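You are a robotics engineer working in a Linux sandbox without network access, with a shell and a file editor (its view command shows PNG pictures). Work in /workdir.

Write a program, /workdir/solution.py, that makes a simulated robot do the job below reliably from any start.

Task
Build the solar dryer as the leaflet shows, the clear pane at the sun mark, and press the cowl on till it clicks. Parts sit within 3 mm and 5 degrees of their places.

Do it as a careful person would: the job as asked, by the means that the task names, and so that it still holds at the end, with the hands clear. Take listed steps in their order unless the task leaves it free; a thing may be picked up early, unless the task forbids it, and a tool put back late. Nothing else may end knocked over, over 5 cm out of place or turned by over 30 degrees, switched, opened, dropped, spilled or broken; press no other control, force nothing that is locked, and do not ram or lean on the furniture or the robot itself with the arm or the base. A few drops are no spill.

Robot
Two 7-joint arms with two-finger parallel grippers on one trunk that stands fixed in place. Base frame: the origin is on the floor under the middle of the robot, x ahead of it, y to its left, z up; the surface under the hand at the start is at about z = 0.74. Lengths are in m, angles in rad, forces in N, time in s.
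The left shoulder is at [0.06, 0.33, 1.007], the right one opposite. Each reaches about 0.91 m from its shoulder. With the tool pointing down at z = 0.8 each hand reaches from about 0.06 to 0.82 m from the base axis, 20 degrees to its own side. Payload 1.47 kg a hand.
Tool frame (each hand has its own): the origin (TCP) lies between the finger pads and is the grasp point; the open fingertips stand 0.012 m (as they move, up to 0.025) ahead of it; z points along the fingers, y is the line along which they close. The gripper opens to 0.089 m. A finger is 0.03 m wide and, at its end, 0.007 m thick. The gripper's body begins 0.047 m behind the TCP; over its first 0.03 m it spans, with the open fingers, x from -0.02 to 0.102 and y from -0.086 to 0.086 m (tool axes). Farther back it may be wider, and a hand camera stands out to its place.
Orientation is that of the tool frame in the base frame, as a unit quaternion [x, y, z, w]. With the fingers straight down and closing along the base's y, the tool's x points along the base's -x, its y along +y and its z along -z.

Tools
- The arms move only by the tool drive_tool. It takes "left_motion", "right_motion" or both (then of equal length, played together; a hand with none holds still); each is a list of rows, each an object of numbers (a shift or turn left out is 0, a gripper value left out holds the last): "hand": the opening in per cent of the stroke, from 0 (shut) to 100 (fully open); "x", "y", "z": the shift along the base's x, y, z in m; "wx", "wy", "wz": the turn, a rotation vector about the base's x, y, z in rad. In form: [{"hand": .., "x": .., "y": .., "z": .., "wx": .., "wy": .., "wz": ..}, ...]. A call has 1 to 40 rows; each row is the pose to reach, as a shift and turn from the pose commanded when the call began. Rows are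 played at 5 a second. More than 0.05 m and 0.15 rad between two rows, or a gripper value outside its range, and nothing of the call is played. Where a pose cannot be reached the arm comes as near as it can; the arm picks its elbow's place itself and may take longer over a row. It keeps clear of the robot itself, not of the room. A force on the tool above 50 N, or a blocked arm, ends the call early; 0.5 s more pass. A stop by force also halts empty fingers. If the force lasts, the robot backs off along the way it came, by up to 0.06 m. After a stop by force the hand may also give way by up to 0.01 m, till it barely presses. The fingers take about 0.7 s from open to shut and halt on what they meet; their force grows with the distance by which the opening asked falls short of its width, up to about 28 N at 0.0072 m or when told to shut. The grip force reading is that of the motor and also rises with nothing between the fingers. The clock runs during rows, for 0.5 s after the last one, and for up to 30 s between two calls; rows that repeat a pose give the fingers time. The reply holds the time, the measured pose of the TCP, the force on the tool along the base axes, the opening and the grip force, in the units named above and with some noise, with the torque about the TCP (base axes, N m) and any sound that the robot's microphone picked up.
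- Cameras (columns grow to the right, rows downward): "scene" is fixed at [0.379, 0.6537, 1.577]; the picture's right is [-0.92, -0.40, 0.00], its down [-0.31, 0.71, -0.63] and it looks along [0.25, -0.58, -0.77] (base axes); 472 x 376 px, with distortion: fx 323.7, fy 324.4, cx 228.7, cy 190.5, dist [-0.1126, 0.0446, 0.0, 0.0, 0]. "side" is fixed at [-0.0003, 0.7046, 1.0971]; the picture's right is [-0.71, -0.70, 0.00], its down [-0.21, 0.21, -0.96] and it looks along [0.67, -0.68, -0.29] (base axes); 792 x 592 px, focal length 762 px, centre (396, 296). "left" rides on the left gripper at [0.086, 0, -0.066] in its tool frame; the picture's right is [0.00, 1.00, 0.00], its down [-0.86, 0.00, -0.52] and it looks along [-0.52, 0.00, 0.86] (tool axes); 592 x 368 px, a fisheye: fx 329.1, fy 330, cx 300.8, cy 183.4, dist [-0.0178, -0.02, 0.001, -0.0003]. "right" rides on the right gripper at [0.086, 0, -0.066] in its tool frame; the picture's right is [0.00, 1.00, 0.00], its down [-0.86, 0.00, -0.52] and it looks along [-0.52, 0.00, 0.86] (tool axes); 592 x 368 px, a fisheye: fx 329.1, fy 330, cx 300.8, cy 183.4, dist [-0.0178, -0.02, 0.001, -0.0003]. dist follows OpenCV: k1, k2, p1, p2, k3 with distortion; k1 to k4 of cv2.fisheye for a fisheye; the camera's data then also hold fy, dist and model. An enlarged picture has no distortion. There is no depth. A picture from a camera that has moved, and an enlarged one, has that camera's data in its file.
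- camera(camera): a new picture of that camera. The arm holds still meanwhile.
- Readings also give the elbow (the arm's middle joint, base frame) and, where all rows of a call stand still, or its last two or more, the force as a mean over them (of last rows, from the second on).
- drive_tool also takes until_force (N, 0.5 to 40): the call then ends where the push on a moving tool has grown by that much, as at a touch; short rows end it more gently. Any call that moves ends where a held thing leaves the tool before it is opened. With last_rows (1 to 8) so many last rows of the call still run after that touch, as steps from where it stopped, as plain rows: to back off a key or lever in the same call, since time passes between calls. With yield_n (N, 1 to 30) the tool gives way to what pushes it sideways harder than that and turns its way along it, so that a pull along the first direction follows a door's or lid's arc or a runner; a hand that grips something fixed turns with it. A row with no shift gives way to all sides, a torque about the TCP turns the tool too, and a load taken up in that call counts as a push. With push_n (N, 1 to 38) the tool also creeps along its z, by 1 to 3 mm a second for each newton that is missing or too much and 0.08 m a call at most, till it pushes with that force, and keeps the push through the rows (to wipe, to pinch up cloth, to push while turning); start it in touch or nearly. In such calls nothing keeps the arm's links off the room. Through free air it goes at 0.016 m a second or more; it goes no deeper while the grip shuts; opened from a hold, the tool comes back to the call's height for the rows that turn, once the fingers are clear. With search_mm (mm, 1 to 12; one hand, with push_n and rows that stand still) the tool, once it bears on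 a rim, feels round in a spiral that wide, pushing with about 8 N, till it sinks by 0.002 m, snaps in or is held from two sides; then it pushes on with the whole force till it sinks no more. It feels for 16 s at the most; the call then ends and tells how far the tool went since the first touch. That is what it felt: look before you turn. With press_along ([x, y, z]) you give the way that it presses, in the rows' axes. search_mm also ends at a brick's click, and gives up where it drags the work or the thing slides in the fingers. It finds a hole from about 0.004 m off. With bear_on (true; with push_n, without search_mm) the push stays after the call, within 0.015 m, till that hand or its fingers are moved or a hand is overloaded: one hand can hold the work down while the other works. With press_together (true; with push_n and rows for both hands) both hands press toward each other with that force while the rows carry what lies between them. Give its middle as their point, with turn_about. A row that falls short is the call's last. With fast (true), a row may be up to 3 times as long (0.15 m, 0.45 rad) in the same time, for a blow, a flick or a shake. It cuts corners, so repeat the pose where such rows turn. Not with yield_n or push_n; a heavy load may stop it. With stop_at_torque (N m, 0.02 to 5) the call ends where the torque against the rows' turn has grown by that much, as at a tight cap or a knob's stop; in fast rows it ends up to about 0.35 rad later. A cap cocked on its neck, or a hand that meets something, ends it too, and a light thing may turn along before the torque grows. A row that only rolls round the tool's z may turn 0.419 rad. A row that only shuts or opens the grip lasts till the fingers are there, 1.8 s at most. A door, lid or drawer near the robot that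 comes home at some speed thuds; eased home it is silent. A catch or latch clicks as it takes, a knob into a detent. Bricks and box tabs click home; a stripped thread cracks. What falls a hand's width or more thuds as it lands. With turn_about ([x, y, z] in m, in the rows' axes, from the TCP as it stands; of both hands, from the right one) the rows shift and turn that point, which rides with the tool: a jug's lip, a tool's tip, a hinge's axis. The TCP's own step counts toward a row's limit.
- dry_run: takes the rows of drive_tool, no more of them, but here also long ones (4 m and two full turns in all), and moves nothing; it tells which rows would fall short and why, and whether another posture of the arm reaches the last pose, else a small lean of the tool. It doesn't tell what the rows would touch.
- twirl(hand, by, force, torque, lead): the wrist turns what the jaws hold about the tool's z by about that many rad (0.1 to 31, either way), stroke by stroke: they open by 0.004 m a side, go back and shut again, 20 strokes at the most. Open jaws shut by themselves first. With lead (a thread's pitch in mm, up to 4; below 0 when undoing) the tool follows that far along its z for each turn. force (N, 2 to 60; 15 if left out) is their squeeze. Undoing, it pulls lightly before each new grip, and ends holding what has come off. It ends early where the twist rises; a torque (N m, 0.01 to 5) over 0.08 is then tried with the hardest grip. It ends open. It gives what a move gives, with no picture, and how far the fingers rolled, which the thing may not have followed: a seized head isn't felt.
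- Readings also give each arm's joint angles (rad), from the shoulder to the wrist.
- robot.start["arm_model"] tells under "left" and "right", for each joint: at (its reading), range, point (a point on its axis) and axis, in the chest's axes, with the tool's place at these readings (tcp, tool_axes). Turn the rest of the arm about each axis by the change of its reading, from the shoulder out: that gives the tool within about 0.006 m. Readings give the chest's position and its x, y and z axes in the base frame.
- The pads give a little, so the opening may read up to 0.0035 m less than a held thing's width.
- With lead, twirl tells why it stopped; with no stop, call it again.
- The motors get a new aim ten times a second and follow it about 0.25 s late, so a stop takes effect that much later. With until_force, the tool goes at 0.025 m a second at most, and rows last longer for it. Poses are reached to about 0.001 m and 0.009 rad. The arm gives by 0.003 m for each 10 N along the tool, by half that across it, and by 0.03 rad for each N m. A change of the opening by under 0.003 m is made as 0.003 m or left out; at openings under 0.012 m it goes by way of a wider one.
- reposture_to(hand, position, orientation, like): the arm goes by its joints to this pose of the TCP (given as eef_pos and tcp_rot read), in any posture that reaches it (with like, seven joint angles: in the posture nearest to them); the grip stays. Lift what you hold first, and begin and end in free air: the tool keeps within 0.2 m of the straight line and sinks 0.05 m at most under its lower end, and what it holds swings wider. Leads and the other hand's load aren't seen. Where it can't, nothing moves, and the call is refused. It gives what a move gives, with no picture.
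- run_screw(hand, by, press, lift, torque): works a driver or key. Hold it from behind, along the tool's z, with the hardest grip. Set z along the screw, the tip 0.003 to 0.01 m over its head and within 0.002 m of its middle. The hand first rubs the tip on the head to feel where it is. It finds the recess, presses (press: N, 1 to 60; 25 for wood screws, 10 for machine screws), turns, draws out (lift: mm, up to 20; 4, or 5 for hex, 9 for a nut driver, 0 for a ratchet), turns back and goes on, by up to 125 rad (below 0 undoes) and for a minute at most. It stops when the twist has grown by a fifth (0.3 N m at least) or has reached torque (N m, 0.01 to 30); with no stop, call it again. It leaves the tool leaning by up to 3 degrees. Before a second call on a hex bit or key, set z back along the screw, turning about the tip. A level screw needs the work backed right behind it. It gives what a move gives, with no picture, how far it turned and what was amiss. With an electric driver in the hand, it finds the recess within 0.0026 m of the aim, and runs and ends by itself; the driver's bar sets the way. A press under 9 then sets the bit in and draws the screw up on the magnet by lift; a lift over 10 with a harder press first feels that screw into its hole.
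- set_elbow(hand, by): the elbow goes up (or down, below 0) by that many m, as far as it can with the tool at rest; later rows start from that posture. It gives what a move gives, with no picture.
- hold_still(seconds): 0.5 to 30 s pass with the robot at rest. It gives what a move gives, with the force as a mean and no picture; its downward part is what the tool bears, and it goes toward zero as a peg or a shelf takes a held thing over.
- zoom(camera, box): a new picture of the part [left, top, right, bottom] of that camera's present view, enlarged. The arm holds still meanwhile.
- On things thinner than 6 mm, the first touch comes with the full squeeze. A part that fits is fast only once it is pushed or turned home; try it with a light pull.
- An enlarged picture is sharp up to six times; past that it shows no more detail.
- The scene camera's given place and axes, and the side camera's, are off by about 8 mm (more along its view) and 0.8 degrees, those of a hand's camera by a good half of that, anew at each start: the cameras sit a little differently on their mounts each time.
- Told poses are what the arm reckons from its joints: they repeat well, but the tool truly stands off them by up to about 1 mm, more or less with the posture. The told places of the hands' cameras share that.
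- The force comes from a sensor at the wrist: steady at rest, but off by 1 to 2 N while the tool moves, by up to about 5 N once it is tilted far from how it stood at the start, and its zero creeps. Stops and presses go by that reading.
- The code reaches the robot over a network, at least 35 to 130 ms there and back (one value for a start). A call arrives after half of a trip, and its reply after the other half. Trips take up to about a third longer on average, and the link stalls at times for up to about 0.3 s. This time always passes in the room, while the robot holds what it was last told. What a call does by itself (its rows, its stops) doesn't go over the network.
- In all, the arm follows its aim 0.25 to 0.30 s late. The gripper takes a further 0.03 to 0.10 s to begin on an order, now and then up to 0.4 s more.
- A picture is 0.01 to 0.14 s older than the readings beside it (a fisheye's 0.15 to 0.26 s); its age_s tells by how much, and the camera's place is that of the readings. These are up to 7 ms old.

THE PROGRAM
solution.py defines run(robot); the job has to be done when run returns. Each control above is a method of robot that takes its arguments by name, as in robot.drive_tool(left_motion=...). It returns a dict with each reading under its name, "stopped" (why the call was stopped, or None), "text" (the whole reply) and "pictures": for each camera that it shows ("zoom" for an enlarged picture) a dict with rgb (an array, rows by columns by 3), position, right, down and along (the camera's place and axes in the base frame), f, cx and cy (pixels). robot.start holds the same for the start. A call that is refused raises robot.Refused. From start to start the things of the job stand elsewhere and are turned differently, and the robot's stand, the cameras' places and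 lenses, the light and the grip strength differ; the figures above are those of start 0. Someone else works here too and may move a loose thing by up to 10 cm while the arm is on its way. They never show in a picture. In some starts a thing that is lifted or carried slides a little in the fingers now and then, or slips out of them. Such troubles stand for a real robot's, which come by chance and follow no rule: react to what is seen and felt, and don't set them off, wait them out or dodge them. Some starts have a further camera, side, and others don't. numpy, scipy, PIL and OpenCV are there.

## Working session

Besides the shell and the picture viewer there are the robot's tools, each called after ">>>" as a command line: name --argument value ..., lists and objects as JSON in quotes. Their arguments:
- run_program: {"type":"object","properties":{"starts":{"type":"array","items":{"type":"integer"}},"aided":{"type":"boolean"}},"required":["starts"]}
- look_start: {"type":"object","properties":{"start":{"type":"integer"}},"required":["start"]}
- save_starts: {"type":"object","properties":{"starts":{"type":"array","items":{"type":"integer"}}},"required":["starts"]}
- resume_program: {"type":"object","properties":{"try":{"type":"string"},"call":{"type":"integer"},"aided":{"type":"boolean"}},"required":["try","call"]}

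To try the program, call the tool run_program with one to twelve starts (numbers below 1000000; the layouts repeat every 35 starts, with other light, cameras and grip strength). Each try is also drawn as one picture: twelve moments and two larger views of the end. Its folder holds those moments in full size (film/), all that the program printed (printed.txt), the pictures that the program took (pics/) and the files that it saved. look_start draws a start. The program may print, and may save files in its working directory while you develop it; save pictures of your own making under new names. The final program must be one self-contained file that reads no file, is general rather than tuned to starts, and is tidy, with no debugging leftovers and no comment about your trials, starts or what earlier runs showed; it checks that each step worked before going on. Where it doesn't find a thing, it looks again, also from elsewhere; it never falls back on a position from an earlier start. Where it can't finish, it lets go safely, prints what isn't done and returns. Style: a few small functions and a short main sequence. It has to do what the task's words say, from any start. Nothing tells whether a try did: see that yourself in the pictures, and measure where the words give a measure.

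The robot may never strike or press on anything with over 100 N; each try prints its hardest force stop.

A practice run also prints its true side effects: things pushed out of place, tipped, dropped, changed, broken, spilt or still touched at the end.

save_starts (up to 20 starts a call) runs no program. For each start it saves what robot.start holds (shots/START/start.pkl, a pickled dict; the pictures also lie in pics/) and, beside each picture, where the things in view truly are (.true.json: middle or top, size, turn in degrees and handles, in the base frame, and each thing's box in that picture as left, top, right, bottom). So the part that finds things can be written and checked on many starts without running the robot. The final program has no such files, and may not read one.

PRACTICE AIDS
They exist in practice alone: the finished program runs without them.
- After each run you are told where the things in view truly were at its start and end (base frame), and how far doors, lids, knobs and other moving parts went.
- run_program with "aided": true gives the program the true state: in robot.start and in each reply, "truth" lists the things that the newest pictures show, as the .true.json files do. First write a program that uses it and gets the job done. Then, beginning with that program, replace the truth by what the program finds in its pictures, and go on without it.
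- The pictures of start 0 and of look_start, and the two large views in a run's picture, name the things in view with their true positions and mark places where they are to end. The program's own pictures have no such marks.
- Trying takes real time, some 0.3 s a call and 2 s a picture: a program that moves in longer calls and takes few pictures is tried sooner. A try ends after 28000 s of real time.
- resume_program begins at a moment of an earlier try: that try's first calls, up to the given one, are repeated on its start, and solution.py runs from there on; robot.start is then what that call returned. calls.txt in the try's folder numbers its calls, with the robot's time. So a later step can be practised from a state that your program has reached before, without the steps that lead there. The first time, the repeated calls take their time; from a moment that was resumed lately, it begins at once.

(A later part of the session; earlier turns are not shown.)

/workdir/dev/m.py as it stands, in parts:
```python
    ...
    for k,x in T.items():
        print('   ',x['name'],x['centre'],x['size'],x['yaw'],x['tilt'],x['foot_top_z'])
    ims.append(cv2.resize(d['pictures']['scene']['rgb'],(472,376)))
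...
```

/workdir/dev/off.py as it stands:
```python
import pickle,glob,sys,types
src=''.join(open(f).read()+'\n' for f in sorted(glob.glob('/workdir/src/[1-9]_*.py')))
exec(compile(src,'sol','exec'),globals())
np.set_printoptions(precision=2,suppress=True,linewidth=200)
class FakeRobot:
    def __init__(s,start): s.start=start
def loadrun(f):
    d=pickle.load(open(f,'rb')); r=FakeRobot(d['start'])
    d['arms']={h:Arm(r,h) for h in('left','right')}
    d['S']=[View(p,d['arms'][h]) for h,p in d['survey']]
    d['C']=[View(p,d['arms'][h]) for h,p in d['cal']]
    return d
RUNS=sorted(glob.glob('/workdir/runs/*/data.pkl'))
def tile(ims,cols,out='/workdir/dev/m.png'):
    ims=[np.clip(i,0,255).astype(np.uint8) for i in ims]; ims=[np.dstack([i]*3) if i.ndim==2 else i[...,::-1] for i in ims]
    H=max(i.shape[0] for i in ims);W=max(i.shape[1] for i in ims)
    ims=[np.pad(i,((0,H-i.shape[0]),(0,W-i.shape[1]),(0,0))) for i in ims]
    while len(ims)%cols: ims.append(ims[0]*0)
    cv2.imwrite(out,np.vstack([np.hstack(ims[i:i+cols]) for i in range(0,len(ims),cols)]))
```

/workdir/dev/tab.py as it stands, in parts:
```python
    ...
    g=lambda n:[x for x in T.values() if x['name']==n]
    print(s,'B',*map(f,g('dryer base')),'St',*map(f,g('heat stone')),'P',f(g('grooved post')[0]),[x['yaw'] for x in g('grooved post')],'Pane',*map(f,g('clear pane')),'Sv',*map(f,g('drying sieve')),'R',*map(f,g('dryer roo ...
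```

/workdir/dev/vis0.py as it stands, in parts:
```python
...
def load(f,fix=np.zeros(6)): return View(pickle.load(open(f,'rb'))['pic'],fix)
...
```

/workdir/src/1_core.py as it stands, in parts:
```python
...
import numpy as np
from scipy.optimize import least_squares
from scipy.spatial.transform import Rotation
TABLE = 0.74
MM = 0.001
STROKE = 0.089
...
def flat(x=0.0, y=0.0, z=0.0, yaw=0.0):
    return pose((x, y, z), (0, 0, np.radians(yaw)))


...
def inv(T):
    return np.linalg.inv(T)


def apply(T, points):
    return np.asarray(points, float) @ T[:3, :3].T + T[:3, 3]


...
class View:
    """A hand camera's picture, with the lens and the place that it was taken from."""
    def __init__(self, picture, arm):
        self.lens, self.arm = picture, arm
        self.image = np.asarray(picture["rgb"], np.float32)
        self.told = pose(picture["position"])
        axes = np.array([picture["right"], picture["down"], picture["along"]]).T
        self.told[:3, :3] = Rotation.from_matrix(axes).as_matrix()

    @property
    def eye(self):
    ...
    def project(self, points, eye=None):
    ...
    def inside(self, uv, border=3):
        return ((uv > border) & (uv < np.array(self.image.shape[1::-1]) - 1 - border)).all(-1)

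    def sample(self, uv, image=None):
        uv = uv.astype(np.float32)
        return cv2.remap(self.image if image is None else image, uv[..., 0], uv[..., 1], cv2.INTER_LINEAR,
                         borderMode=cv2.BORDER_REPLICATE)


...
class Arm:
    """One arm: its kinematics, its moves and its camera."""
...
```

View /workdir/dev/m.png

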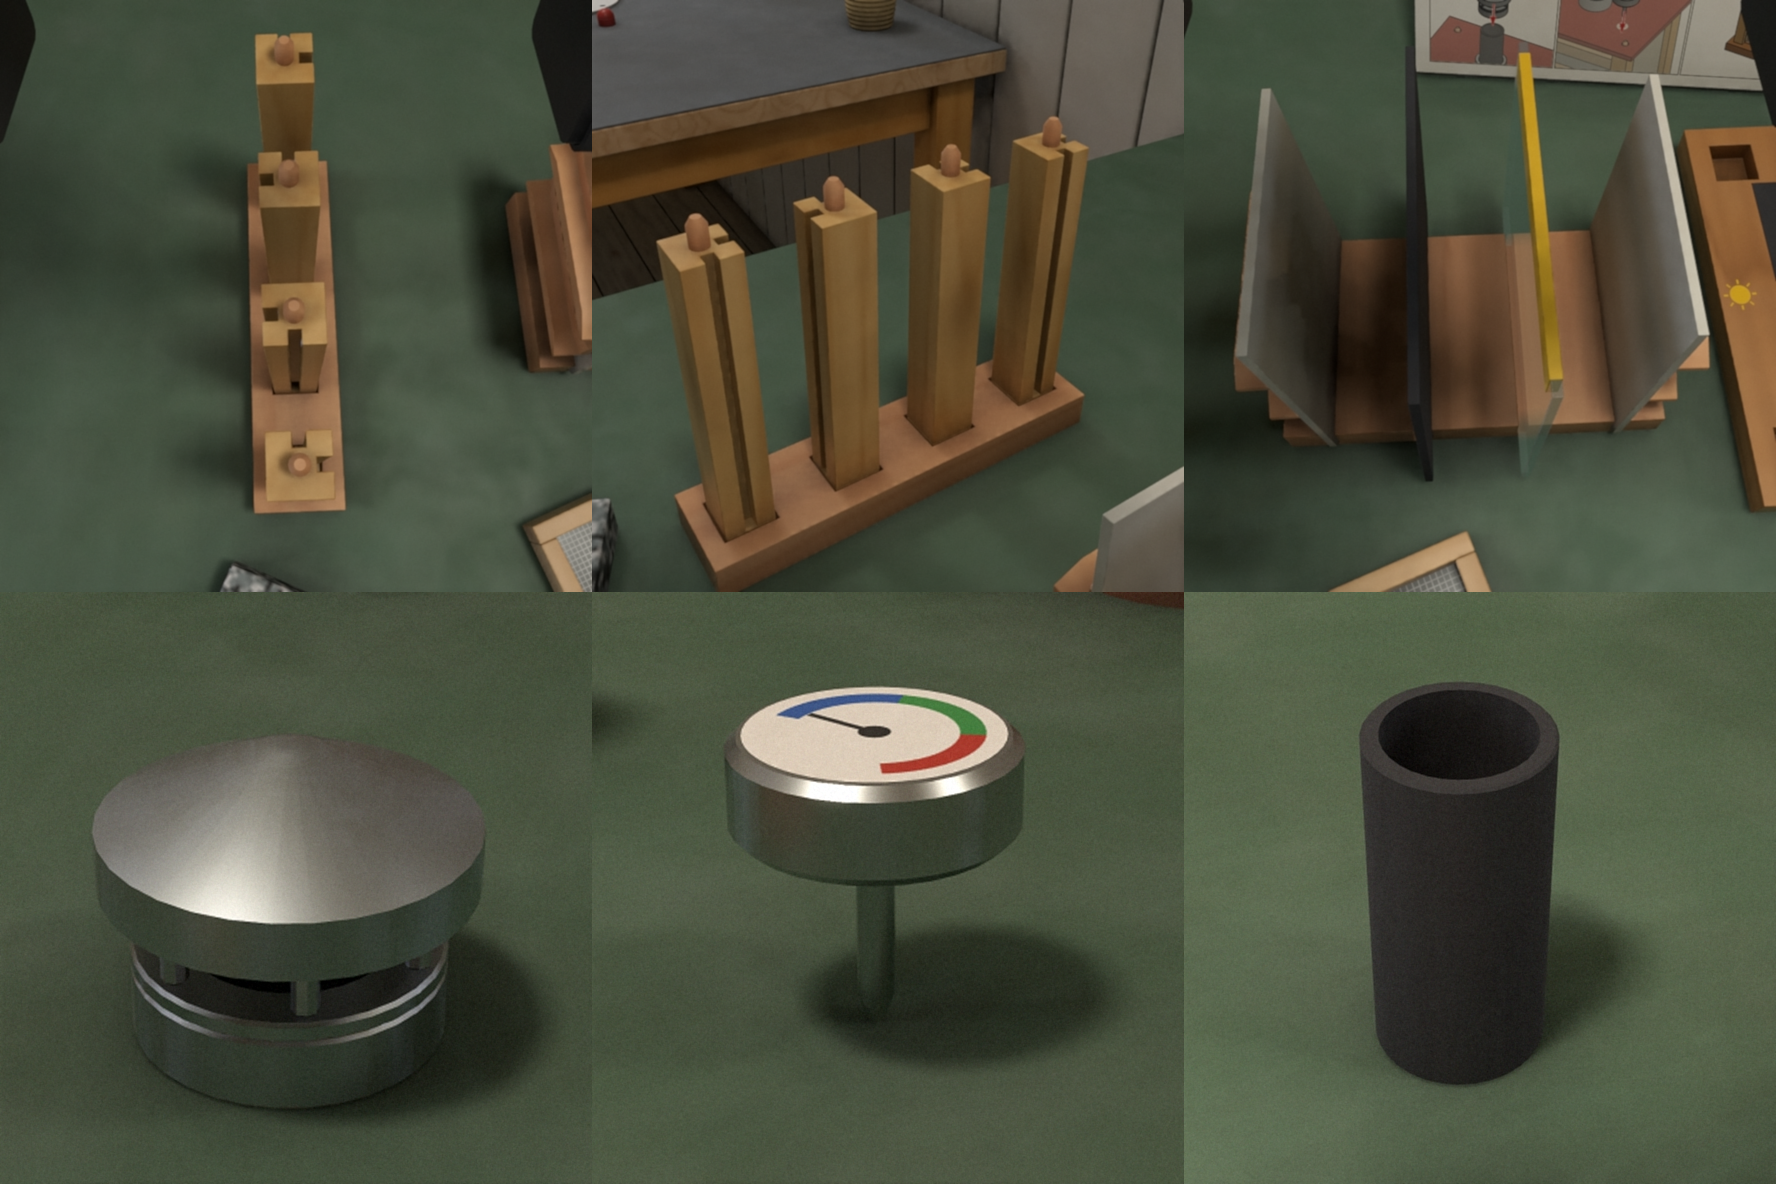

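```bash
cd /workdir && sed -i 's/^from scipy.optimize import least_squares/from scipy.optimize import least_squares\nfrom scipy.spatial import ConvexHull/' src/1_core.py && cat > src/2_parts.py <<'E'


# ---------------------------------------------------------------- shapes (given in mm, kept in m)

def span(size):
    return (-size, size) if np.isscalar(size) else size


def box(x, y, z):
    return np.array(list(itertools.product(span(x), span(y), span(z))), float)


def drum(radius, z, x=0, y=0):
    return np.vstack([ring(radius, level, x, y, 12)[:, :3] for level in z])


def line(a, b, pitch=5):
    """Points along an edge, each with the edge's direction."""
    a, b = np.array(a, float), np.array(b, float)
    length = np.linalg.norm(b - a)
    count = int(np.clip(length / pitch, 2, 16))
    parts = (np.arange(count)[:, None] + 0.75) / (count + 0.5)
    return np.hstack([a + (b - a) * parts, np.tile((b - a) / length, (count, 1))])


def path(corners, z):
    return np.vstack([line((*a, z), (*b, z)) for a, b in zip(corners, corners[1:])])


def outline(x, y, z):
    (x0, x1), (y0, y1) = span(x), span(y)
    return path([(x0, y0), (x1, y0), (x1, y1), (x0, y1), (x0, y0)], z)


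def uprights(x, y, z):
    return np.vstack([line((a, b, z[0]), (a, b, z[1])) for a in span(x) for b in span(y)])


def wire(x, y, z):
    return np.vstack([outline(x, y, z[0]), outline(x, y, z[1]), uprights(x, y, z)])


def ring(radius, z, x=0, y=0, count=32, arc=(0, 360)):
    a = np.radians(np.linspace(*arc, count, endpoint=False))
    return np.c_[x + radius * np.cos(a), y + radius * np.sin(a), z + 0 * a, -np.sin(a), np.cos(a), 0 * a]


def patch(x, y, z, count=4):
    return np.array(list(itertools.product(np.linspace(*span(x), count), np.linspace(*span(y), count), [z])))


class Solid:
    """A convex body: the planes that bound it and points along its edges."""

    def __init__(self, corners):
        corners = np.asarray(corners) * MM
        hull = ConvexHull(corners)
        self.planes = np.unique(hull.equations.round(6), axis=0)
        pairs = {tuple(sorted(pair)) for face in hull.simplices for pair in itertools.combinations(face, 2)}
        self.points = np.unique(np.vstack([
            np.linspace(corners[a], corners[b], 2 + int(np.linalg.norm(corners[a] - corners[b]) / 0.01))
            for a, b in pairs]).round(6), axis=0)

    def heights(self, points):
        return points @ self.planes[:, :3].T + self.planes[:, 3]

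    def hides(self, points, eye, grown):
        a, b = self.heights(points) - grown, self.heights(eye) - grown
        part = a / (a - b + 1e-12)
        enters, leaves = np.where(a > 0, part, 0).max(1), np.where(b > 0, part, 1).min(1)
        return (enters < leaves) & ~((a > 0) & (b > 0)).any(1)


class Shape:
    """A kind of thing: its solids, edges, round walls, patches of colour, and how many ways round it fits."""

    def __init__(self, name, solids, edges=(), drums=(), colours=(), ways=1, clear=0):
        self.name, self.drums, self.ways = name, np.array(drums, float) * MM, ways
        self.solids = [Solid(corners) for corners in solids]
        self.opaque = self.solids[clear:]
        self.points = np.vstack([solid.points for solid in self.solids])
        self.corners = box(*zip(self.points.min(0), self.points.max(0)))
        self.height = self.points[:, 2].max()
        self.edges = np.vstack([np.zeros((0, 6)), *edges]) * [MM, MM, MM, 1, 1, 1]
        self.colours = [(colour, points[:, :3] * MM) for colour, points in colours]

    def edges_from(self, eye):
        """The edges, with the outlines that the round walls have for this eye."""
        edges = [self.edges]
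        for (radius, *heights), sign in itertools.product(self.drums, (1, -1)):
            a = np.arctan2(eye[1], eye[0]) + sign * np.arccos(min(1, radius / np.hypot(*eye[:2])))
            edges.append(line(*[(radius * np.cos(a), radius * np.sin(a), z) for z in heights], 0.003))
        return np.vstack(edges)


CORNERS = [(-85, -65), (85, -65), (85, 65), (-85, 65)]
SOCKETS = [((x - 12.55, x + 12.55), (y - 12.55, y + 12.55)) for x, y in CORNERS]
BASE = Shape(
    "base", [box(110, 90, (0, 20)), box(51, 30, (20, 26))],
    [wire(110, 90, (0, 20)), outline(70, 58, 20.5), *[outline(x, y, 20) for x, y in SOCKETS]],
    colours=[("wood", outline(103, 84, 20)), ("wood", outline(78, 66, 20)), ("dark", outline(63, 51, 20)),
             ("dark", patch(40, 30, 20)), ("!wood", outline(120, 100, 20))])
SUN = np.array([0, -79, 20]) * MM
STONE = Shape(
    "stone", [box(45, 24, (0, 22))], [wire(45, 24, (0, 22))], ways=2,
    colours=[("speckled", patch(39, 18, 22, 6)), ("green", outline(58, 37, 22))])
GROOVES = [part for x, y in ((1, 0), (0, 1)) for side in (-2.8, 2.8) for part in (
    line((12 * x + side * y, 12 * y + side * x, 20), (12 * x + side * y, 12 * y + side * x, 154), 12),
    line((12 * x + side * y, 12 * y + side * x, 154), (6 * x + side * y, 6 * y + side * x, 154), 2))]
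POST = Shape(
    "post", [box(12, 12, (0, 154)), drum(3.6, (154, 166))],
    [path([(12, -2.8), (12, -12), (-12, -12), (-12, 12), (-2.8, 12)], 154), path([(12, 2.8), (12, 12), (2.8, 12)], 154),
     uprights(12, 12, (0, 154)), outline(12, 12, 0), *GROOVES],
    colours=[("wood", patch(7, 7, 154, 3)), ("wood", patch(7, 7, 84, 3))])
SHELVES = [(52, (2, 22), (z - 7.5, z)) for z in (43, 88)]
WALL = Shape(
    "runner wall", [box(58, 2, (0, 136)), *[box(*shelf) for shelf in SHELVES]],
    [wire(58, 2, (0, 136)), *[outline(46, (2, 22), z) for z in (43, 88)]],
    colours=[("white", line((-52, 0, 136), (52, 0, 136)))])
PANEL = Shape(
    "black panel", [box(78, 2, (0, 136))], [wire(78, 2, (0, 136))], ways=2,
    colours=[("dark", line((-72, 0, 130), (72, 0, 130)))])
PANE = Shape(
    "clear pane", [box(78, 2, (0, 136)), box(70, 2.4, (122, 136))],
    [wire(70, 2.4, (122, 136)), wire(78, 2, (0, 136))[::2]], ways=2, clear=1,
    colours=[("yellow", line((-68, 0, 130), (68, 0, 130)))])
SIEVE = Shape(
    "sieve", [box(71.7, 56.2, (0, 3)), *[box(71.7, y, (0, 18)) for y in ((-56.2, -46.2), (46.2, 56.2))],
              *[box(x, 56.2, (0, 18)) for x in ((-71.7, -61.7), (61.7, 71.7))]],
    [wire(71.7, 56.2, (0, 18)), outline(61.7, 46.2, 18)], ways=2,
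    colours=[("wood", outline(66.7, 51.2, 18)), ("grey", outline(50, 35, 18)), ("green", outline(84, 68, 18))])
DIAL_HOLE = (60, -30)
ROOF = Shape(
    "roof", [box(110, 90, (0, 6)), drum(23, (6, 26))],
    [wire(110, 90, (0, 6)), ring(23, 26), ring(8, 6.3, *DIAL_HOLE, 16), *[ring(5.3, 6, x, y, 12) for x, y in CORNERS]],
    [(23, 6, 26)],
    [("red", outline(103, 83, 6)), ("red", outline(45, 45, 6)), ("!red", outline(118, 98, 6)),
     ("!red", ring(19, 26))])
PIPE = Shape(
    "pipe", [drum(17, (0, 70))], [ring(17, 0), ring(17, 70), ring(13.5, 70)], [(17, 0, 70)], ways=0,
    colours=[*[("dark", ring(11, z, count=8)) for z in (10, 40, 70)], ("green", ring(27, 70)), ("green", ring(27, 10))])
COWL = Shape(
    "cowl", [np.vstack([drum(25, (24, 31)), [0, 0, 41]]), drum(20.5, (0, 24))],
    [ring(25, 31, count=48), ring(25, 24), ring(20.5, 0)], [(25, 24, 31), (20.5, 0, 14)], ways=0,
    colours=[("grey", ring(8, 36)), ("grey", ring(19, 31)), ("green", ring(33, 31))])
THERMOMETER = Shape(
    "thermometer", [drum(19, (27, 41)), drum(2.5, (0, 27))], [ring(17, 41, count=48), ring(19, 39)],
    [(19, 29, 39), (2.5, 3, 27)],
    [("white", ring(7, 41)), ("!green", ring(14, 41)), ("green", ring(26, 41))])
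STAND = Shape(
    "stand", [box(107, 22, (0, 20))], [wire(107, 22, (0, 20))],
    colours=[("wood", outline(102, 17, 20)), ("green", outline(120, 36, 20))])
RACK = Shape(
    "rack", [box(50, (-78, 125), (0, 10))], [outline(50, (-78, 125), 10)],
    colours=[("wood", patch(42, (-50, 100), 10, 6))])


def hand_shape(width):
    """The gripper at this opening, in its tool frame; its camera is left out of what hides things."""
    half = width / MM / 2
    tip = fingertip(width) / MM
    solids = [box((30, 110), 20, (-98, -62)), np.vstack([box(24, 52, (-46, -45)), box(38, 52, (-155, -90))]),
              box((-58, -33), 18, (-119, -80)), drum(42, (-270, -155))]
    for sign in ([1, 1, 1], [1, -1, 1]):
        solids += [box(16, (half, half + 7), (tip - 10, tip)) * sign,
                   box(16, (half, half + 14), (tip - 42, tip - 10)) * sign,
                   np.vstack([box(12, (half, half + 20), (tip - 42, tip - 38)),
                              box(12, (20, 58 + 0.65 * half), (tip - 95, tip - 64))]) * sign]
    return Shape("hand", solids, clear=1)


def fingertip(width):
    """How far the fingertips stand ahead of the TCP."""
    return np.sqrt(0.055 ** 2 - (width / 2 - 0.0085) ** 2) - 0.0288


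class Thing:
    """A shape at a pose. It goes along with its carrier, if it has one."""

    def __init__(self, shape, local=None, carrier=None):
        self.shape, self.carrier, self.local = shape, carrier, np.eye(4) if local is None else local

    @property
    def pose(self):
        return self.carrier.pose @ self.local if self.carrier else self.local

    @pose.setter
    def pose(self, T):
        self.local = inv(self.carrier.pose) @ T if self.carrier else T

    @property
    def corners(self):
        return apply(self.pose, self.shape.corners)

    def attach(self, carrier):
        T, self.carrier = self.pose, carrier
        self.pose = T

    def rides_on(self, other):
        return self is other or bool(self.carrier and self.carrier.rides_on(other))

    def hides(self, points, eye, grown):
        back = inv(self.pose)
        points, eye = apply(back, points), apply(back, eye)
        return np.any([solid.hides(points, eye, grown) for solid in self.shape.opaque], axis=0)
E
cat > src/3_vision.py <<'E'


# ---------------------------------------------------------------- fitting a shape to the edges in pictures

def edge_profiles(view, things, others, about, reach):
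    """For each edge point in sight: how it moves in the picture with a twist, and the contrast across it."""
    eye = view.eye[:3, 3]
    edges = [(thing.pose, thing.shape.edges_from(apply(inv(thing.pose), eye))) for thing in things]
    points = np.vstack([apply(T, e[:, :3]) for T, e in edges])
    directions = np.vstack([e[:, 3:] @ T[:3, :3].T for T, e in edges])
    rays = (points - eye) / np.linalg.norm(points - eye, axis=1, keepdims=True)
    seen = view.inside(view.project(points)) & (np.abs((rays * directions).sum(1)) < 0.99)
    for thing in [*things, *others]:
        seen &= ~thing.hides(points, eye, -0.0003 if thing in things else 0.001)
    if not seen.any():
        return np.zeros((0, 6)), np.zeros((0, 4 * reach + 1))
    points, directions = points[seen], directions[seen]
    uv = view.project(points)
    slope = np.stack([view.project(points + 1e-5 * axis) - uv for axis in np.eye(3)], -1) / 1e-5
    along = np.einsum("nij,nj->ni", slope, directions)
    along /= np.linalg.norm(along, axis=1, keepdims=True)
    across = along[:, ::-1] * [-1, 1]
    slope = np.einsum("ni,nij->nj", across, slope)
    moves = np.hstack([slope @ about[:3, :3], np.cross(points - about[:3, 3], slope) @ about[:3, :3]])
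    steps = np.arange(-2 * reach - 2, 2 * reach + 3)[None, :, None] / 2
    strip = np.mean([view.sample((uv + k * along)[:, None] + steps * across[:, None]) for k in range(-3, 4)], axis=0)
    contrast = np.linalg.norm(strip[:, 4:] - strip[:, :-4], axis=2)
    return moves, contrast / (2 * np.median(contrast) + 3)


def best_twist(moves, contrast, spread):
    """The twist within the spread that lays the most edge points on contrast."""
    random, reach = np.random.default_rng(0), contrast.shape[1] // 2
    strength = (contrast ** 2 / (contrast ** 2 + 4)).astype(np.float32)
    leaders, rows = np.zeros((1, 6)), np.arange(len(moves))
    for scale in (1, 0.2, 0.07):
        twists = leaders[random.integers(len(leaders), size=3000)] + random.uniform(-scale, scale, (3000, 6)) * spread
        twists[0] = leaders[0]
        shifts = 2 * twists @ moves.T
        blur = 1 + 2 * int(0.1 * scale * np.abs(moves * spread).sum(1).mean())
        columns = np.clip(np.rint(shifts).astype(int) + reach, 0, 2 * reach)
        score = cv2.dilate(strength, np.ones((1, blur)))[rows, columns].mean(1)
        leaders = twists[np.argsort(0.01 * ((twists / spread) ** 2).sum(1) - score)[:12]]
    return leaders[0]


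def nearest_edges(contrast):
    """The offset (pixels) of the nearest clear edge in each profile, and whether there is one."""
    offsets = (np.arange(1, contrast.shape[1] - 1) - contrast.shape[1] // 2) / 2
    before, here, after = contrast[:, :-2], contrast[:, 1:-1], contrast[:, 2:]
    peaks = np.where((here >= before) & (here > after), np.minimum(here, 6), 0)
    rows, best = np.arange(len(here)), np.argmax(peaks / (1 + (offsets / 1.5) ** 2), 1)
    a, b, c = before[rows, best], here[rows, best], after[rows, best]
    return offsets[best] + np.clip((a - c) / (a - 2 * b + c - 1e-9), -1, 1) / 4, peaks[rows, best] > 1.2


def fit(views, thing, scene, spread, about=None, riders=False):
    """Moves the thing onto its edges, by up to the spread (mm, degrees) along the axes of `about`.

    Returns the share of its edge points in sight that lie on an edge."""
    things = [t for t in scene if t is thing or riders and t.rides_on(thing)]
    spread = np.r_[np.array(spread[:3]) * MM, np.radians(spread[3:])] + 1e-6
    about = thing.pose if about is None else about
    first, twist = inv(about) @ thing.pose, np.zeros(6)

    def profiles(reach):
        thing.pose = about @ pose(twist[:3], twist[3:]) @ first
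        found = [edge_profiles(view, things, [t for t in scene if t not in things] + view.hands,
                               about @ pose(twist[:3]), reach) for view in views]
        return [np.vstack(part) for part in zip(*found)]

    moves, _ = profiles(1)
    if len(moves) < 12:
        return 0.0
    for scale in (1, 0.25):
        reach = int(np.clip(scale * np.abs(moves * spread).sum(1).max(), 3, 90))
        found = profiles(reach)
        if len(found[0]):
            twist += best_twist(*found, spread * scale)
    for slack in (1.5, 1.0, 0.6, 0.5, 0.5):
        moves, contrast = profiles(4)
        offsets, clear = nearest_edges(contrast)
        weighted = moves.T * clear / (1 + (offsets / slack) ** 2) ** 2
        prior = 4 / spread ** 2
        twist += np.linalg.solve(weighted @ moves + np.diag(prior), weighted @ offsets - prior * twist)
    offsets, clear = nearest_edges(profiles(4)[1])
    return (clear & (np.abs(offsets) < 1)).sum() / (len(clear) + 5)
E
python - <<'E'
import re
s=open('/workdir/src/1_core.py').read()
s=s.replace('''        self.told[:3, :3] = Rotation.from_matrix(axes).as_matrix()
''','''        self.told[:3, :3] = Rotation.from_matrix(axes).as_matrix()
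        self.hands = []
''')
open('/workdir/src/1_core.py','w').write(s)
E
cat >> dev/off.py <<'E'
def overlay(view, things, scene=(), scale=1):
    im=np.clip(view.image*(110/view.image.mean())**.7,0,255).astype(np.uint8)
    if scale!=1: im=cv2.resize(im,None,fx=scale,fy=scale,interpolation=cv2.INTER_CUBIC)
    eye=view.eye[:3,3]
    for t in things:
        P=apply(t.pose,t.shape.edges_from(apply(inv(t.pose),eye))[:,:3]); seen=np.ones(len(P),bool)
        for o in {*scene,t,*view.hands}: seen&=~o.hides(P,eye,-0.0003 if o is t else 0.001)
        for u in (view.project(P[seen])+.5)*scale-.5:
            if abs(u).max()<5000: cv2.circle(im,tuple(int(x) for x in np.round(u*16)),12,(0,255,255),-1,cv2.LINE_AA,4)
    return im
def truths(d,name): return [t for t in d['truth'] if name in t['name']]
def tpose(t): return flat(*t['centre'][:2],t['foot_top_z'][0],t['yaw'])
E
cat > dev/t1.py <<'E'
exec(open('/workdir/dev/off.py').read())
import time
def calibrate(arm, views, base):
    marks, start = BASE.corners, base.pose
    seen=[]
    for v in views:
        base.pose=start
        s1=fit([v],base,[base],(20,20,12,.5,.5,4))
        s2=fit([v],base,[base],(3,3,3,2,2,1))
        seen.append((v,v.project(base.corners),s2)); print(round(s1,2),round(s2,2),end=' | ')
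    def res(x):
        T=start@flat(x[6],x[7],0,x[8])
        return np.concatenate([(v.project(apply(T,marks),v.told@pose(x[:3],x[3:6]))-uv).ravel() for v,uv,s in seen]+[x[:6]/0.01])
    r=least_squares(res,np.zeros(9),loss='soft_l1',x_scale='jac'); x=r.x
    arm.eye_error=pose(x[:3],x[3:6]); base.pose=start@flat(x[6],x[7],0,x[8])
    print('\n',arm.side,x[:8]*1000,x[8].round(2),'rms',np.sqrt((r.fun[:-6]**2).reshape(len(seen),-1).mean(1)))
out={}
for f in RUNS:
    d=loadrun(f); print(f); ims=[]
    for h,a in d['arms'].items():
        t0=time.time()
        V=[v for v in d['C'] if v.arm is a]
        for v in V: v.hands=[Thing(hand_shape(STROKE),v.tcp)]
        base=Thing(BASE,tpose(truths(d,'base')[0])); calibrate(a,V,base); print(time.time()-t0)
        out[f,h]=a.eye_error
        ims+=[overlay(v,[base]) for v in V[:3]]
pickle.dump(out,open('/workdir/dev/eyes.pkl','wb'))
tile(ims,3)
E
python dev/t1.py
```

```text
/workdir/runs/008_start5/data.pkl
0.97 0.97 | 0.89 0.9 | 0.88 0.88 | 0.97 0.97 | 0.97 0.98 | 0.82 0.82 | 0.98 0.98 | 
 left [-0.42 -1.92  4.44 -5.41 -4.88  6.33 -1.09 -0.29] -0.39 rms [1.26 0.81 1.51 0.57 0.35 0.73 1.27]
1.0780537128448486
0.98 0.98 | 0.89 0.89 | 0.91 0.91 | 0.98 0.98 | 0.98 0.98 | 0.87 0.87 | 0.98 0.98 | 
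 right [ 0.26  2.63  1.32 -7.32  5.49 -1.31  0.02 -0.68] -0.26 rms [0.16 1.21 0.48 0.49 0.36 0.74 1.05]
0.859954833984375
/workdir/runs/009_start0/data.pkl
0.96 0.96 | 0.86 0.86 | 0.87 0.87 | 0.97 0.97 | 0.96 0.96 | 0.98 0.98 | 
 left [-3.64 -1.3  -1.73 -4.31  6.28  2.44  0.12 -0.17] 0.11 rms [0.55 0.63 0.31 0.65 0.79 0.8 ]
0.7028026580810547
0.98 0.98 | 0.9 0.9 | 0.88 0.88 | 0.98 0.98 | 0.96 0.98 | 0.98 0.98 | 
 right [-0.83  1.89  0.89  3.57 -8.46  4.58  0.3   0.69] 0.07 rms [0.51 0.3  0.54 0.3  0.17 1.16]
0.7553222179412842
/workdir/runs/009_start1/data.pkl
0.98 0.98 | 0.92 0.93 | 0.88 0.88 | 0.98 0.98 | 0.98 0.98 | 0.98 0.98 | 
 left [ -2.31   1.3    4.91   3.44 -12.01  -3.61   0.22   0.85] 0.2 rms [0.53 0.58 0.57 0.49 0.31 0.99]
0.6706345081329346
0.97 0.97 | 0.88 0.88 | 0.9 0.89 | 0.98 0.98 | 0.98 0.98 | 0.98 0.98 | 
 right [-0.5  -1.83  0.98  1.67 -6.38  0.61 -0.43  1.17] 0.35 rms [0.6  0.52 1.08 0.48 0.35 0.34]
0.6807267665863037
/workdir/runs/009_start10/data.pkl
0.98 0.98 | 0.91 0.91 | 0.89 0.89 | 0.98 0.98 | 0.98 0.98 | 0.98 0.98 | 
 left [-0.03 -0.59 -1.83  4.44 -4.01  7.22  1.43  0.91] -0.17 rms [0.54 0.49 0.31 0.31 0.47 0.39]
0.7776370048522949
0.98 0.98 | 0.89 0.89 | 0.9 0.9 | 0.98 0.98 | 0.98 0.98 | 0.98 0.98 | 
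 right [-2.93 -5.75  0.11  2.4  -1.98 -1.67  0.79  0.27] -0.09 rms [0.58 0.36 0.53 0.56 0.32 0.53]
0.7513279914855957
/workdir/runs/009_start11/data.pkl
0.98 0.97 | 0.89 0.91 | 0.88 0.88 | 0.98 0.98 | 0.97 0.97 | 0.98 0.98 | 
 left [ 3.03 -0.68 -0.    1.12 -5.98  4.53 -0.59 -1.56] -0.3 rms [1.4  0.78 1.13 0.49 0.63 0.73]
0.791729211807251
0.97 0.97 | 0.89 0.89 | 0.91 0.91 | 0.98 0.98 | 0.98 0.98 | 0.98 0.98 | 
 right [-2.56 -1.58 -5.91  1.61  0.74  3.58 -0.2  -1.15] 0.19 rms [1.49 1.21 0.47 0.24 0.46 0.29]
0.823411226272583
/workdir/runs/009_start14/data.pkl
0.97 0.97 | 0.89 0.89 | 0.9 0.9 | 0.98 0.98 | 0.98 0.98 | 0.98 0.98 | 
 left [2.24 5.48 1.73 2.55 2.08 8.44 0.51 0.08] -0.41 rms [0.29 0.61 0.71 0.37 0.54 0.79]
0.8875727653503418
0.93 0.93 | 0.83 0.84 | 0.84 0.88 | 0.92 0.92 | 0.94 0.94 | 0.95 0.95 | 
 right [-3.04  1.34 -4.55 -9.06 -0.29 -0.27 -0.48 -0.63] -0.18 rms [0.74 0.57 0.47 0.33 0.41 0.26]
0.9135904312133789
/workdir/runs/009_start8/data.pkl
0.98 0.98 | 0.91 0.91 | 0.88 0.88 | 0.98 0.98 | 0.98 0.98 | 0.98 0.98 | 
 left [-1.14 -5.43 -3.28  0.73 -0.77  0.85 -0.4   0.49] 0.02 rms [0.66 0.82 0.19 0.25 0.34 0.27]
0.8278944492340088
0.98 0.98 | 0.88 0.88 | 0.91 0.91 | 0.98 0.98 | 0.98 0.98 | 0.98 0.98 | 
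 right [ 6.89  1.46  8.12  2.23  1.1  -4.93  0.71  0.31] 0.23 rms [0.48 0.32 0.35 0.81 0.62 0.75]
0.9482522010803223
```

```bash
cd /workdir && cat >> dev/off.py <<'E'
def calib(arm, views, base):
    marks, start = BASE.corners, base.pose
    seen=[]
    for v in views:
        base.pose=start
        s1=fit([v],base,[base],(20,20,12,.5,.5,4))
        s2=fit([v],base,[base],(3,3,3,2,2,1))
        seen.append((v,v.project(base.corners),s2))
    def res(x):
        T=start@flat(x[6],x[7],0,x[8])
        return np.concatenate([(v.project(apply(T,marks),v.told@pose(x[:3],x[3:6]))-uv).ravel() for v,uv,s in seen]+[x[:6]/0.01])
    r=least_squares(res,np.zeros(9),loss='soft_l1',x_scale='jac'); x=r.x
    arm.eye_error=pose(x[:3],x[3:6]); base.pose=start@flat(x[6],x[7],0,x[8])
def show(T): return np.r_[T[:3,3]*1000,np.degrees(Rotation.from_matrix(T[:3,:3]).as_euler('xyz'))].round(2)
E
cat > dev/r5.py <<'E'
exec(open('/workdir/dev/off.py').read())
import json
st=pickle.load(open('/workdir/shots/4/start.pkl','rb')); r=FakeRobot(st)
arms={h:Arm(r,h) for h in('left','right')}
TT={}
for c in ['scene','side','left','right']:
    try:
        for x in json.load(open(f'/workdir/shots/4/pics/000_{c}.true.json'))['things']: TT[x['name'],tuple(x['centre'])]=x
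    except FileNotFoundError: pass
d={'truth':list(TT.values())}
def V(n,h):
    v=View(pickle.load(open(f'/workdir/runs/005_start4/{n}.pkl','rb'))['pic'],arms[h]); v.hands=[Thing(hand_shape(STROKE),v.tcp)]; return v
for h,p in(('left','base'),('right','rbase')):
    base=Thing(BASE,tpose(truths(d,'base')[0])); calib(arms[h],[V(f'{p}{i}',h) for i in range(6)],base)
E
cat > dev/t1.py <<'E'
exec(open('/workdir/dev/r5.py').read())
ims=[]
P=sorted(truths(d,'post'),key=lambda t:t['centre'][0]); print([t['yaw'] for t in P])
c=np.mean([t['centre'] for t in P],0); yaw=P[2]['yaw']
stand=Thing(STAND,flat(c[0],c[1],TABLE,yaw))
posts=[Thing(POST,tpose(t)) for t in P]; scene=[stand]+posts
vs=[V('post0','left'),V('post1','left')]
for t in posts: print(fit(vs,t,scene,(3,3,1,1,1,3)),show(inv(stand.pose)@t.pose))
print(fit(vs,stand,scene,(2,2,6,.1,.1,1)),show(stand.pose))
ims+=[overlay(v,scene,scene) for v in vs]
pn=truths(d,'pane')[0]; rack=Thing(RACK,flat(*pn['centre'][:2],TABLE,pn['yaw']))
W=truths(d,'wall'); print(W,pn)
scene=[rack]+[Thing(WALL,tpose(w)@flat(yaw=180)@flat(0,-0.005)@pose(w=(-.07,0,0))) for w in W]+[Thing(PANE,tpose(pn)),Thing(PANEL,tpose(truths(d,'black')[0]))]
vs=[V(f'rack{i}','left') for i in range(4)]
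for t in scene[1:]: print(t.shape.name,fit(vs,t,scene,(4,12,2,3,1,2)),fit(vs,t,scene,(2,2,2,1,1,1)),show(inv(rack.pose)@t.pose))
ims+=[overlay(v,scene,scene) for v in vs]
tile(ims,3)
E
python dev/t1.py
```

```text
[-78.0, 102.0, 12.0, -78.0]
0.5647668393782384 [-82.27  -1.12   5.52  -0.2   -0.15 -90.63]
0.6097560975609756 [-27.59  -2.11   5.66   0.02  -0.43  89.33]
0.5483870967741935 [27.06 -1.75  5.67  0.68 -0.11 -0.06]
0.8888888888888888 [ 83.96  -0.79   6.    -0.23   0.27 -90.32]
0.32222222222222224 [690.23 446.32 732.42   0.     0.01  11.58]
[{'name': 'runner wall', 'centre': [0.73, 0.335, 0.813], 'size': [0.116, 0.024, 0.136], 'yaw': 173.0, 'tilt': 4, 'foot_top_z': [0.745, 0.882], 'box': [535, 228, 595, 331]}, {'name': 'runner wall', 'centre': [0.711, 0.165, 0.813], 'size': [0.116, 0.024, 0.136], 'yaw': -7.0, 'tilt': 4, 'foot_top_z': [0.745, 0.882], 'box': [463, 229, 541, 345]}] {'name': 'black panel', 'centre': [0.723, 0.273, 0.814], 'size': [0.156, 0.004, 0.136], 'yaw': -7.0, 'tilt': 1, 'foot_top_z': [0.746, 0.882], 'box': [508, 221, 584, 343]}
runner wall 0.6020408163265306 0.6326530612244898 [ 0.46 49.09  5.18 -3.31 -0.01  0.42]
runner wall 0.34965034965034963 0.33916083916083917 [   2.36  -94.55    5.24   -3.35   -0.07 -179.99]
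clear pane 0.0 0.0 [ 0.  0.  6.  0.  0. -0.]
black panel 0.6304347826086957 0.6324324324324324 [2.39 1.76 6.27 1.46 0.15 0.23]
```

View /workdir/dev/m.png

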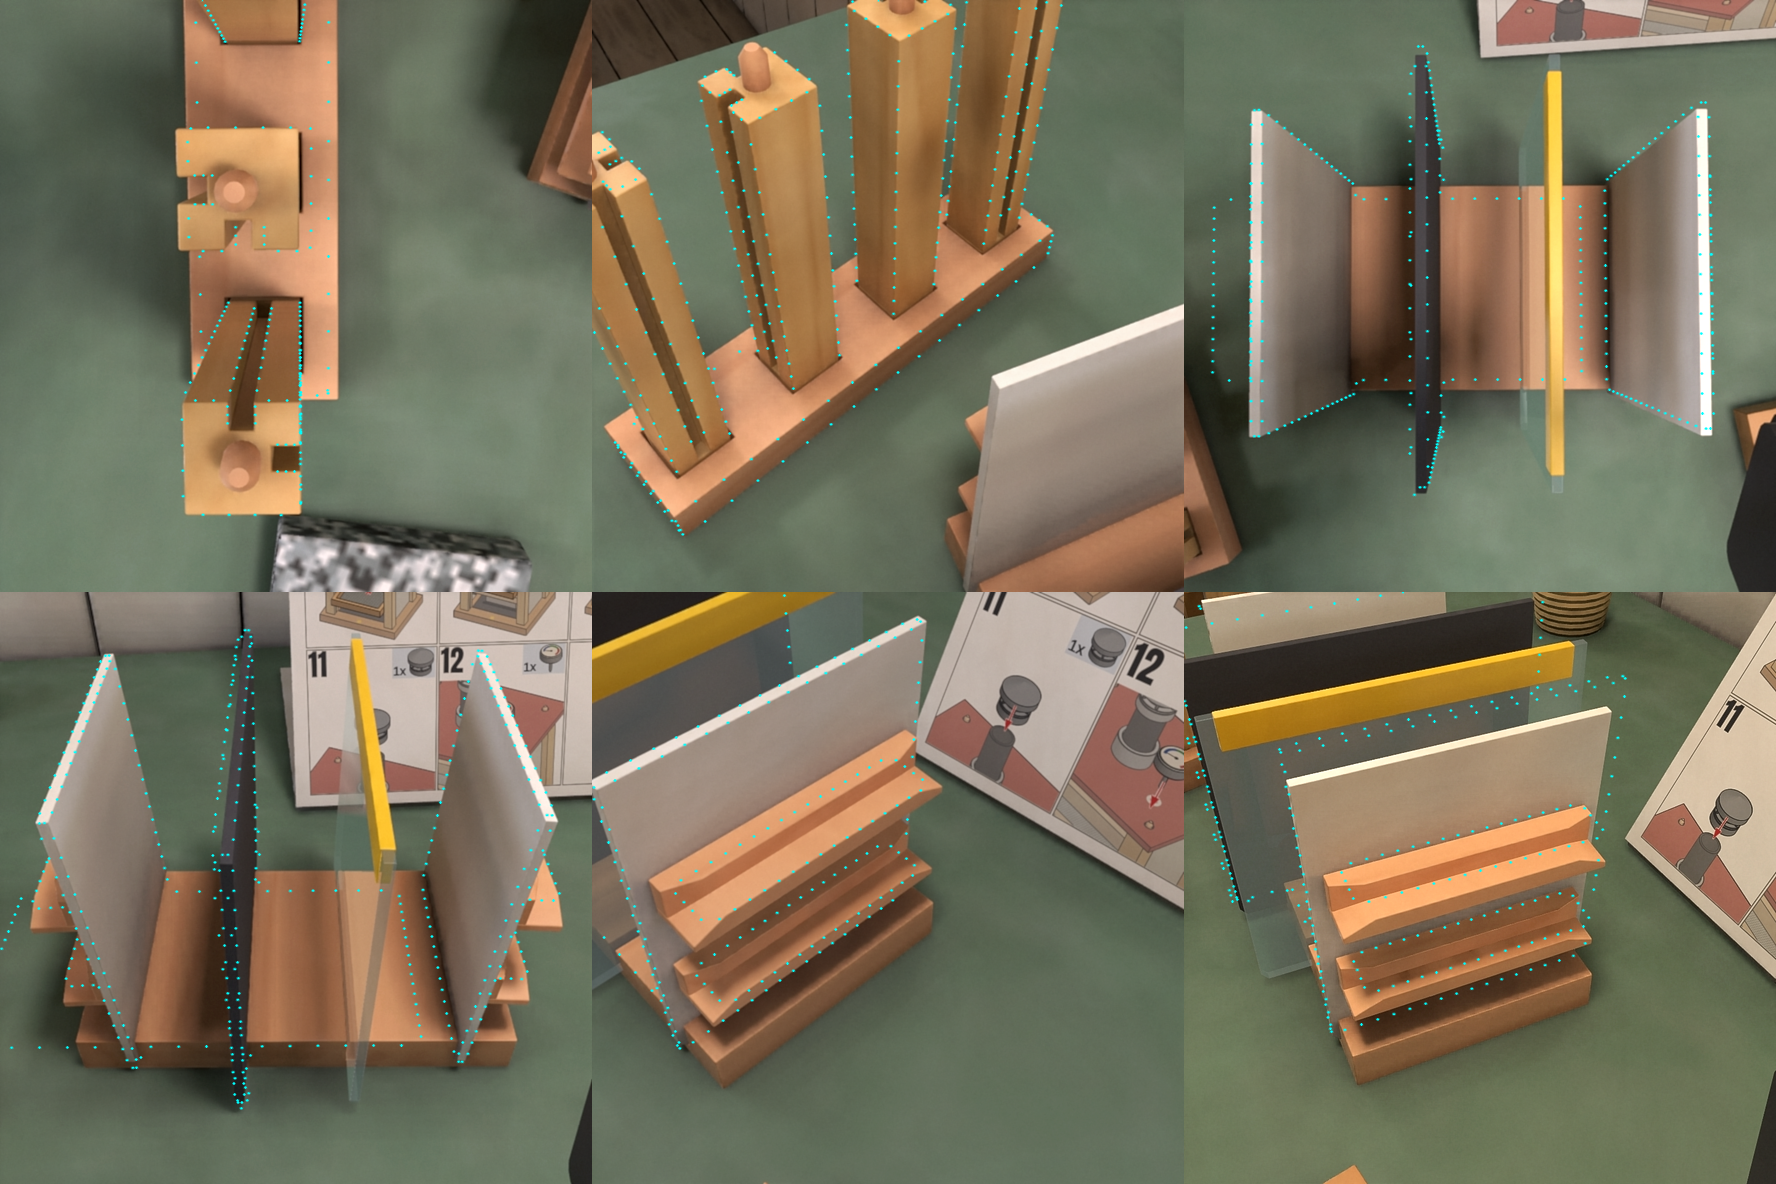

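```bash
cd /workdir && cat >> dev/off.py <<'E'
def parfit(views, make, params, T0, others=(), reaches=(14,10,6,4,3,3), free=(3,3,3,1,1,1)):
    """make(**params)->Shape ; per-view pose + shared params"""
    names=list(params); x=np.r_[[params[k] for k in names],np.zeros(6*len(views))].astype(float); K=len(names)
    sig=np.tile(np.r_[np.array(free[:3])*MM,np.radians(free[3:])],len(views))
    T0=T0 if isinstance(T0,list) else [T0]*len(views)
    def Tv(x,i): y=x[K+6*i:K+6*i+6]; return T0[i]@pose(y[:3],y[3:])
    cache={}
    def sh(x):
        k=tuple(x[:K])
        if k not in cache: cache[k]=make(**dict(zip(names,x[:K])))
        return cache[k]
    def pts(x,i):
        T=Tv(x,i); e=sh(x).edges_from(apply(inv(T0[i]),views[i].eye[:3,3])); return apply(T,e[:,:3]),e[:,3:]@T[:3,:3].T
    for reach in reaches:
        M=[]
        for i,v in enumerate(views):
            P,D=pts(x,i); t=Thing(sh(x),Tv(x,i)); eye=v.eye[:3,3]; uv=v.project(P)
            seen=v.inside(uv)&~t.hides(P,eye,-.0003)
            for o in [*others,*v.hands]: seen&=~o.hides(P,eye,.001)
            al=v.project(P+1e-5*D)-uv; al/=np.linalg.norm(al,axis=1,keepdims=True); ac=al[:,::-1]*[-1,1]
            steps=np.arange(-2*reach-2,2*reach+3)[None,:,None]/2
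            strip=np.mean([v.sample((uv+k*al)[:,None]+steps*ac[:,None]) for k in range(-3,4)],0)
            c=np.linalg.norm(strip[:,4:]-strip[:,:-4],axis=2); off=(np.arange(1,c.shape[1]-1)-c.shape[1]//2)/2
            pk=np.where((c[:,1:-1]>=c[:,:-2])&(c[:,1:-1]>c[:,2:]),np.minimum(c[:,1:-1],40),0)
            b=np.argmax(pk/(1+(off/(reach/2))**2),1); r=np.arange(len(b))
            a_,b_,c_=c[r,b],c[r,b+1],c[r,b+2]; o=off[b]+np.clip((a_-c_)/(a_-2*b_+c_-1e-9),-1,1)/4
            M.append((uv+ac*o[:,None],ac,seen&(pk[r,b]>7)))
        def f(x): return np.concatenate([((v.project(pts(x,i)[0])-q)*n).sum(1)[ok] for i,(v,(q,n,ok)) in enumerate(zip(views,M))]+[x[K:]/sig])
        r=least_squares(f,x,loss='cauchy',f_scale=max(.4,reach/6),x_scale='jac',max_nfev=15,diff_step=None); x=r.x
    print({k:round(v,2) for k,v in zip(names,x)},'med',np.median(abs(r.fun)).round(2),'inl',(abs(r.fun)<1).mean().round(2))
    for i in range(len(views)): print('   ',show(inv(T0[i])@Tv(x,i)))
    return [overlay(v,[Thing(sh(x),Tv(x,i))],others) for i,v in enumerate(views)]
def fixed_line(a,b,pitch=5):
    a,b=np.array(a,float),np.array(b,float); L=np.linalg.norm(b-a); n=10
    return np.hstack([a+(b-a)*((np.arange(n)[:,None]+.75)/(n+.5)),np.tile((b-a)/L,(n,1))])
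E
cat > dev/t1.py <<'E'
exec(open('/workdir/dev/r5.py').read())
line=fixed_line
ims=[]
P=sorted(truths(d,'post'),key=lambda t:t['centre'][0])
c=np.mean([t['centre'] for t in P],0); yaw=P[2]['yaw']; T=flat(c[0],c[1],TABLE,yaw)
posts=[Thing(POST,tpose(t)) for t in P]
def mk(a,b,h):
    return Shape('s',[box(a,b,(0,h))]+[box((x-12,x+12),12,(6,160)) for x in(-82.5,-27.5,27.5,82.5)],[wire(a,b,(0,h))]+[e for x in(-82.5,-27.5,27.5,82.5) for e in (outline((x-12,x+12),12,160),uprights((x-12,x+12),12,(30,160)))])
ims+=parfit([V('post0','left'),V('post1','left')],mk,dict(a=107,b=22,h=16),T)
pn=truths(d,'clear')[0]; T=flat(*pn['centre'][:2],TABLE,pn['yaw'])
vs=[V(f'rack{i}',h) for i,h in enumerate(['left','left','left','right'])]
W=sorted(truths(d,'wall'),key=lambda t:t['centre'][1])
scene=[Thing(WALL,tpose(w)@flat(yaw=180)@flat(0,-0.005)@pose(w=(-.07,0,0))) for w in W]+[Thing(PANE,tpose(pn)),Thing(PANEL,tpose(truths(d,'black')[0]))]
for v in vs[:2]:
  for t in scene: print(t.shape.name,round(fit([v],t,scene,(4,8,1,2,.5,2)),2),show(inv(T)@t.pose))
def mk(a,y0,y1,h): return Shape('s',[box(a,(y0,y1),(0,h))],[wire(a,(y0,y1),(0,h))])
ims+=parfit(vs[1:],mk,dict(a=55,y0=-78,y1=125,h=16),T,scene,free=(1,1,1,.2,.2,.2))
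def mk(a,t,z0,z1): return Shape('s',[box(78,2,(0,136)),box(a,t,(z0,z1))],[wire(a,t,(z0,z1)),wire(78,2,(0,136))],clear=1)
ims+=parfit([vs[0],vs[1],vs[3]],mk,dict(a=70,t=2.4,z0=122,z1=136),scene[2].pose,[scene[0],scene[1],scene[3]],reaches=(6,4,3,3))[2:]
tile(ims,3)
E
python dev/t1.py
```

```text
{'a': np.float64(105.02), 'b': np.float64(25.0), 'h': np.float64(19.57)} med 0.25 inl 0.94
    [ 0.4  -1.5  -2.61 -0.18 -0.19 -0.23]
    [ 0.44 -0.83 -1.81  0.42  0.1  -0.41]
runner wall 0.55 [ -0.6  -45.17   5.46  -3.54   0.04 179.99]
runner wall 0.75 [-0.75 97.61  5.33 -3.31 -0.01  0.04]
clear pane 0.56 [-2.08  0.35  6.03  0.54 -0.06 -0.03]
black panel 0.85 [-0.5  50.    5.92  1.33  0.02  0.03]
runner wall 0.56 [ -0.96 -45.18   5.3   -3.85   0.04 179.9 ]
runner wall 0.64 [-0.37 97.04  5.58 -3.27 -0.09  0.08]
clear pane 0.56 [-1.04  1.9   6.08  1.58 -0.07 -0.01]
black panel 0.58 [-1.19 49.88  5.83  1.66 -0.08  0.06]Traceback (most recent call last):
  File "/workdir/dev/t1.py", line 17, in <module>
    ims+=parfit(vs[1:],mk,dict(a=55,y0=-78,y1=125,h=16),T,scene,free=(1,1,1,.2,.2,.2))
         ~~~~~~^^^^^^^^^^^^^^^^^^^^^^^^^^^^^^^^^^^^^^^^^^^^^^^^^^^^^^^^^^^^^^^^^^^^^^^
  File "<string>", line 74, in parfit
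    return func(*args, **kwargs)
    result = trf(vector_fun.fun, vector_fun.jac, x0, f0, J0, lb, ub, ftol, xtol,
                 gtol, max_nfev, x_scale, loss_function, tr_solver,
                 tr_options.copy(), verbose, callback=callback_wrapped)
    return trf_no_bounds(
        fun, jac, x0, f0, J0, ftol, xtol, gtol, max_nfev, x_scale,
        loss_function, tr_solver, tr_options, verbose, callback=callback)
    f_new = fun(x_new)
    self._update_fun()
    ~~~~~~~~~~~~~~~~^^
    self.f = self.fun_wrapped(xp_copy(self.x))
             ~~~~~~~~~~~~~~~~^^^^^^^^^^^^^^^^^
    return np.atleast_1d(self.fun(x))
                         ~~~~~~~~^^^
    return self.f(x, *self.args, **self.kwargs)
           ~~~~~~^^^^^^^^^^^^^^^^^^^^^^^^^^^^^^
  File "<string>", line 73, in f
  File "<string>", line 58, in pts
  File "<string>", line 55, in sh
  File "/workdir/dev/t1.py", line 16, in mk
    def mk(a,y0,y1,h): return Shape('s',[box(a,(y0,y1),(0,h))],[wire(a,(y0,y1),(0,h))])
                              ~~~~~^^^^^^^^^^^^^^^^^^^^^^^^^^^^^^^^^^^^^^^^^^^^^^^^^^^^
  File "sol", line 316, in __init__
  File "sol", line 298, in __init__
    y = y * delta
        ~~^~~~~~~
numpy._core._exceptions._ArrayMemoryError: Unable to allocate 5.33 GiB for an array with shape (238453236, 3) and data type float64
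```

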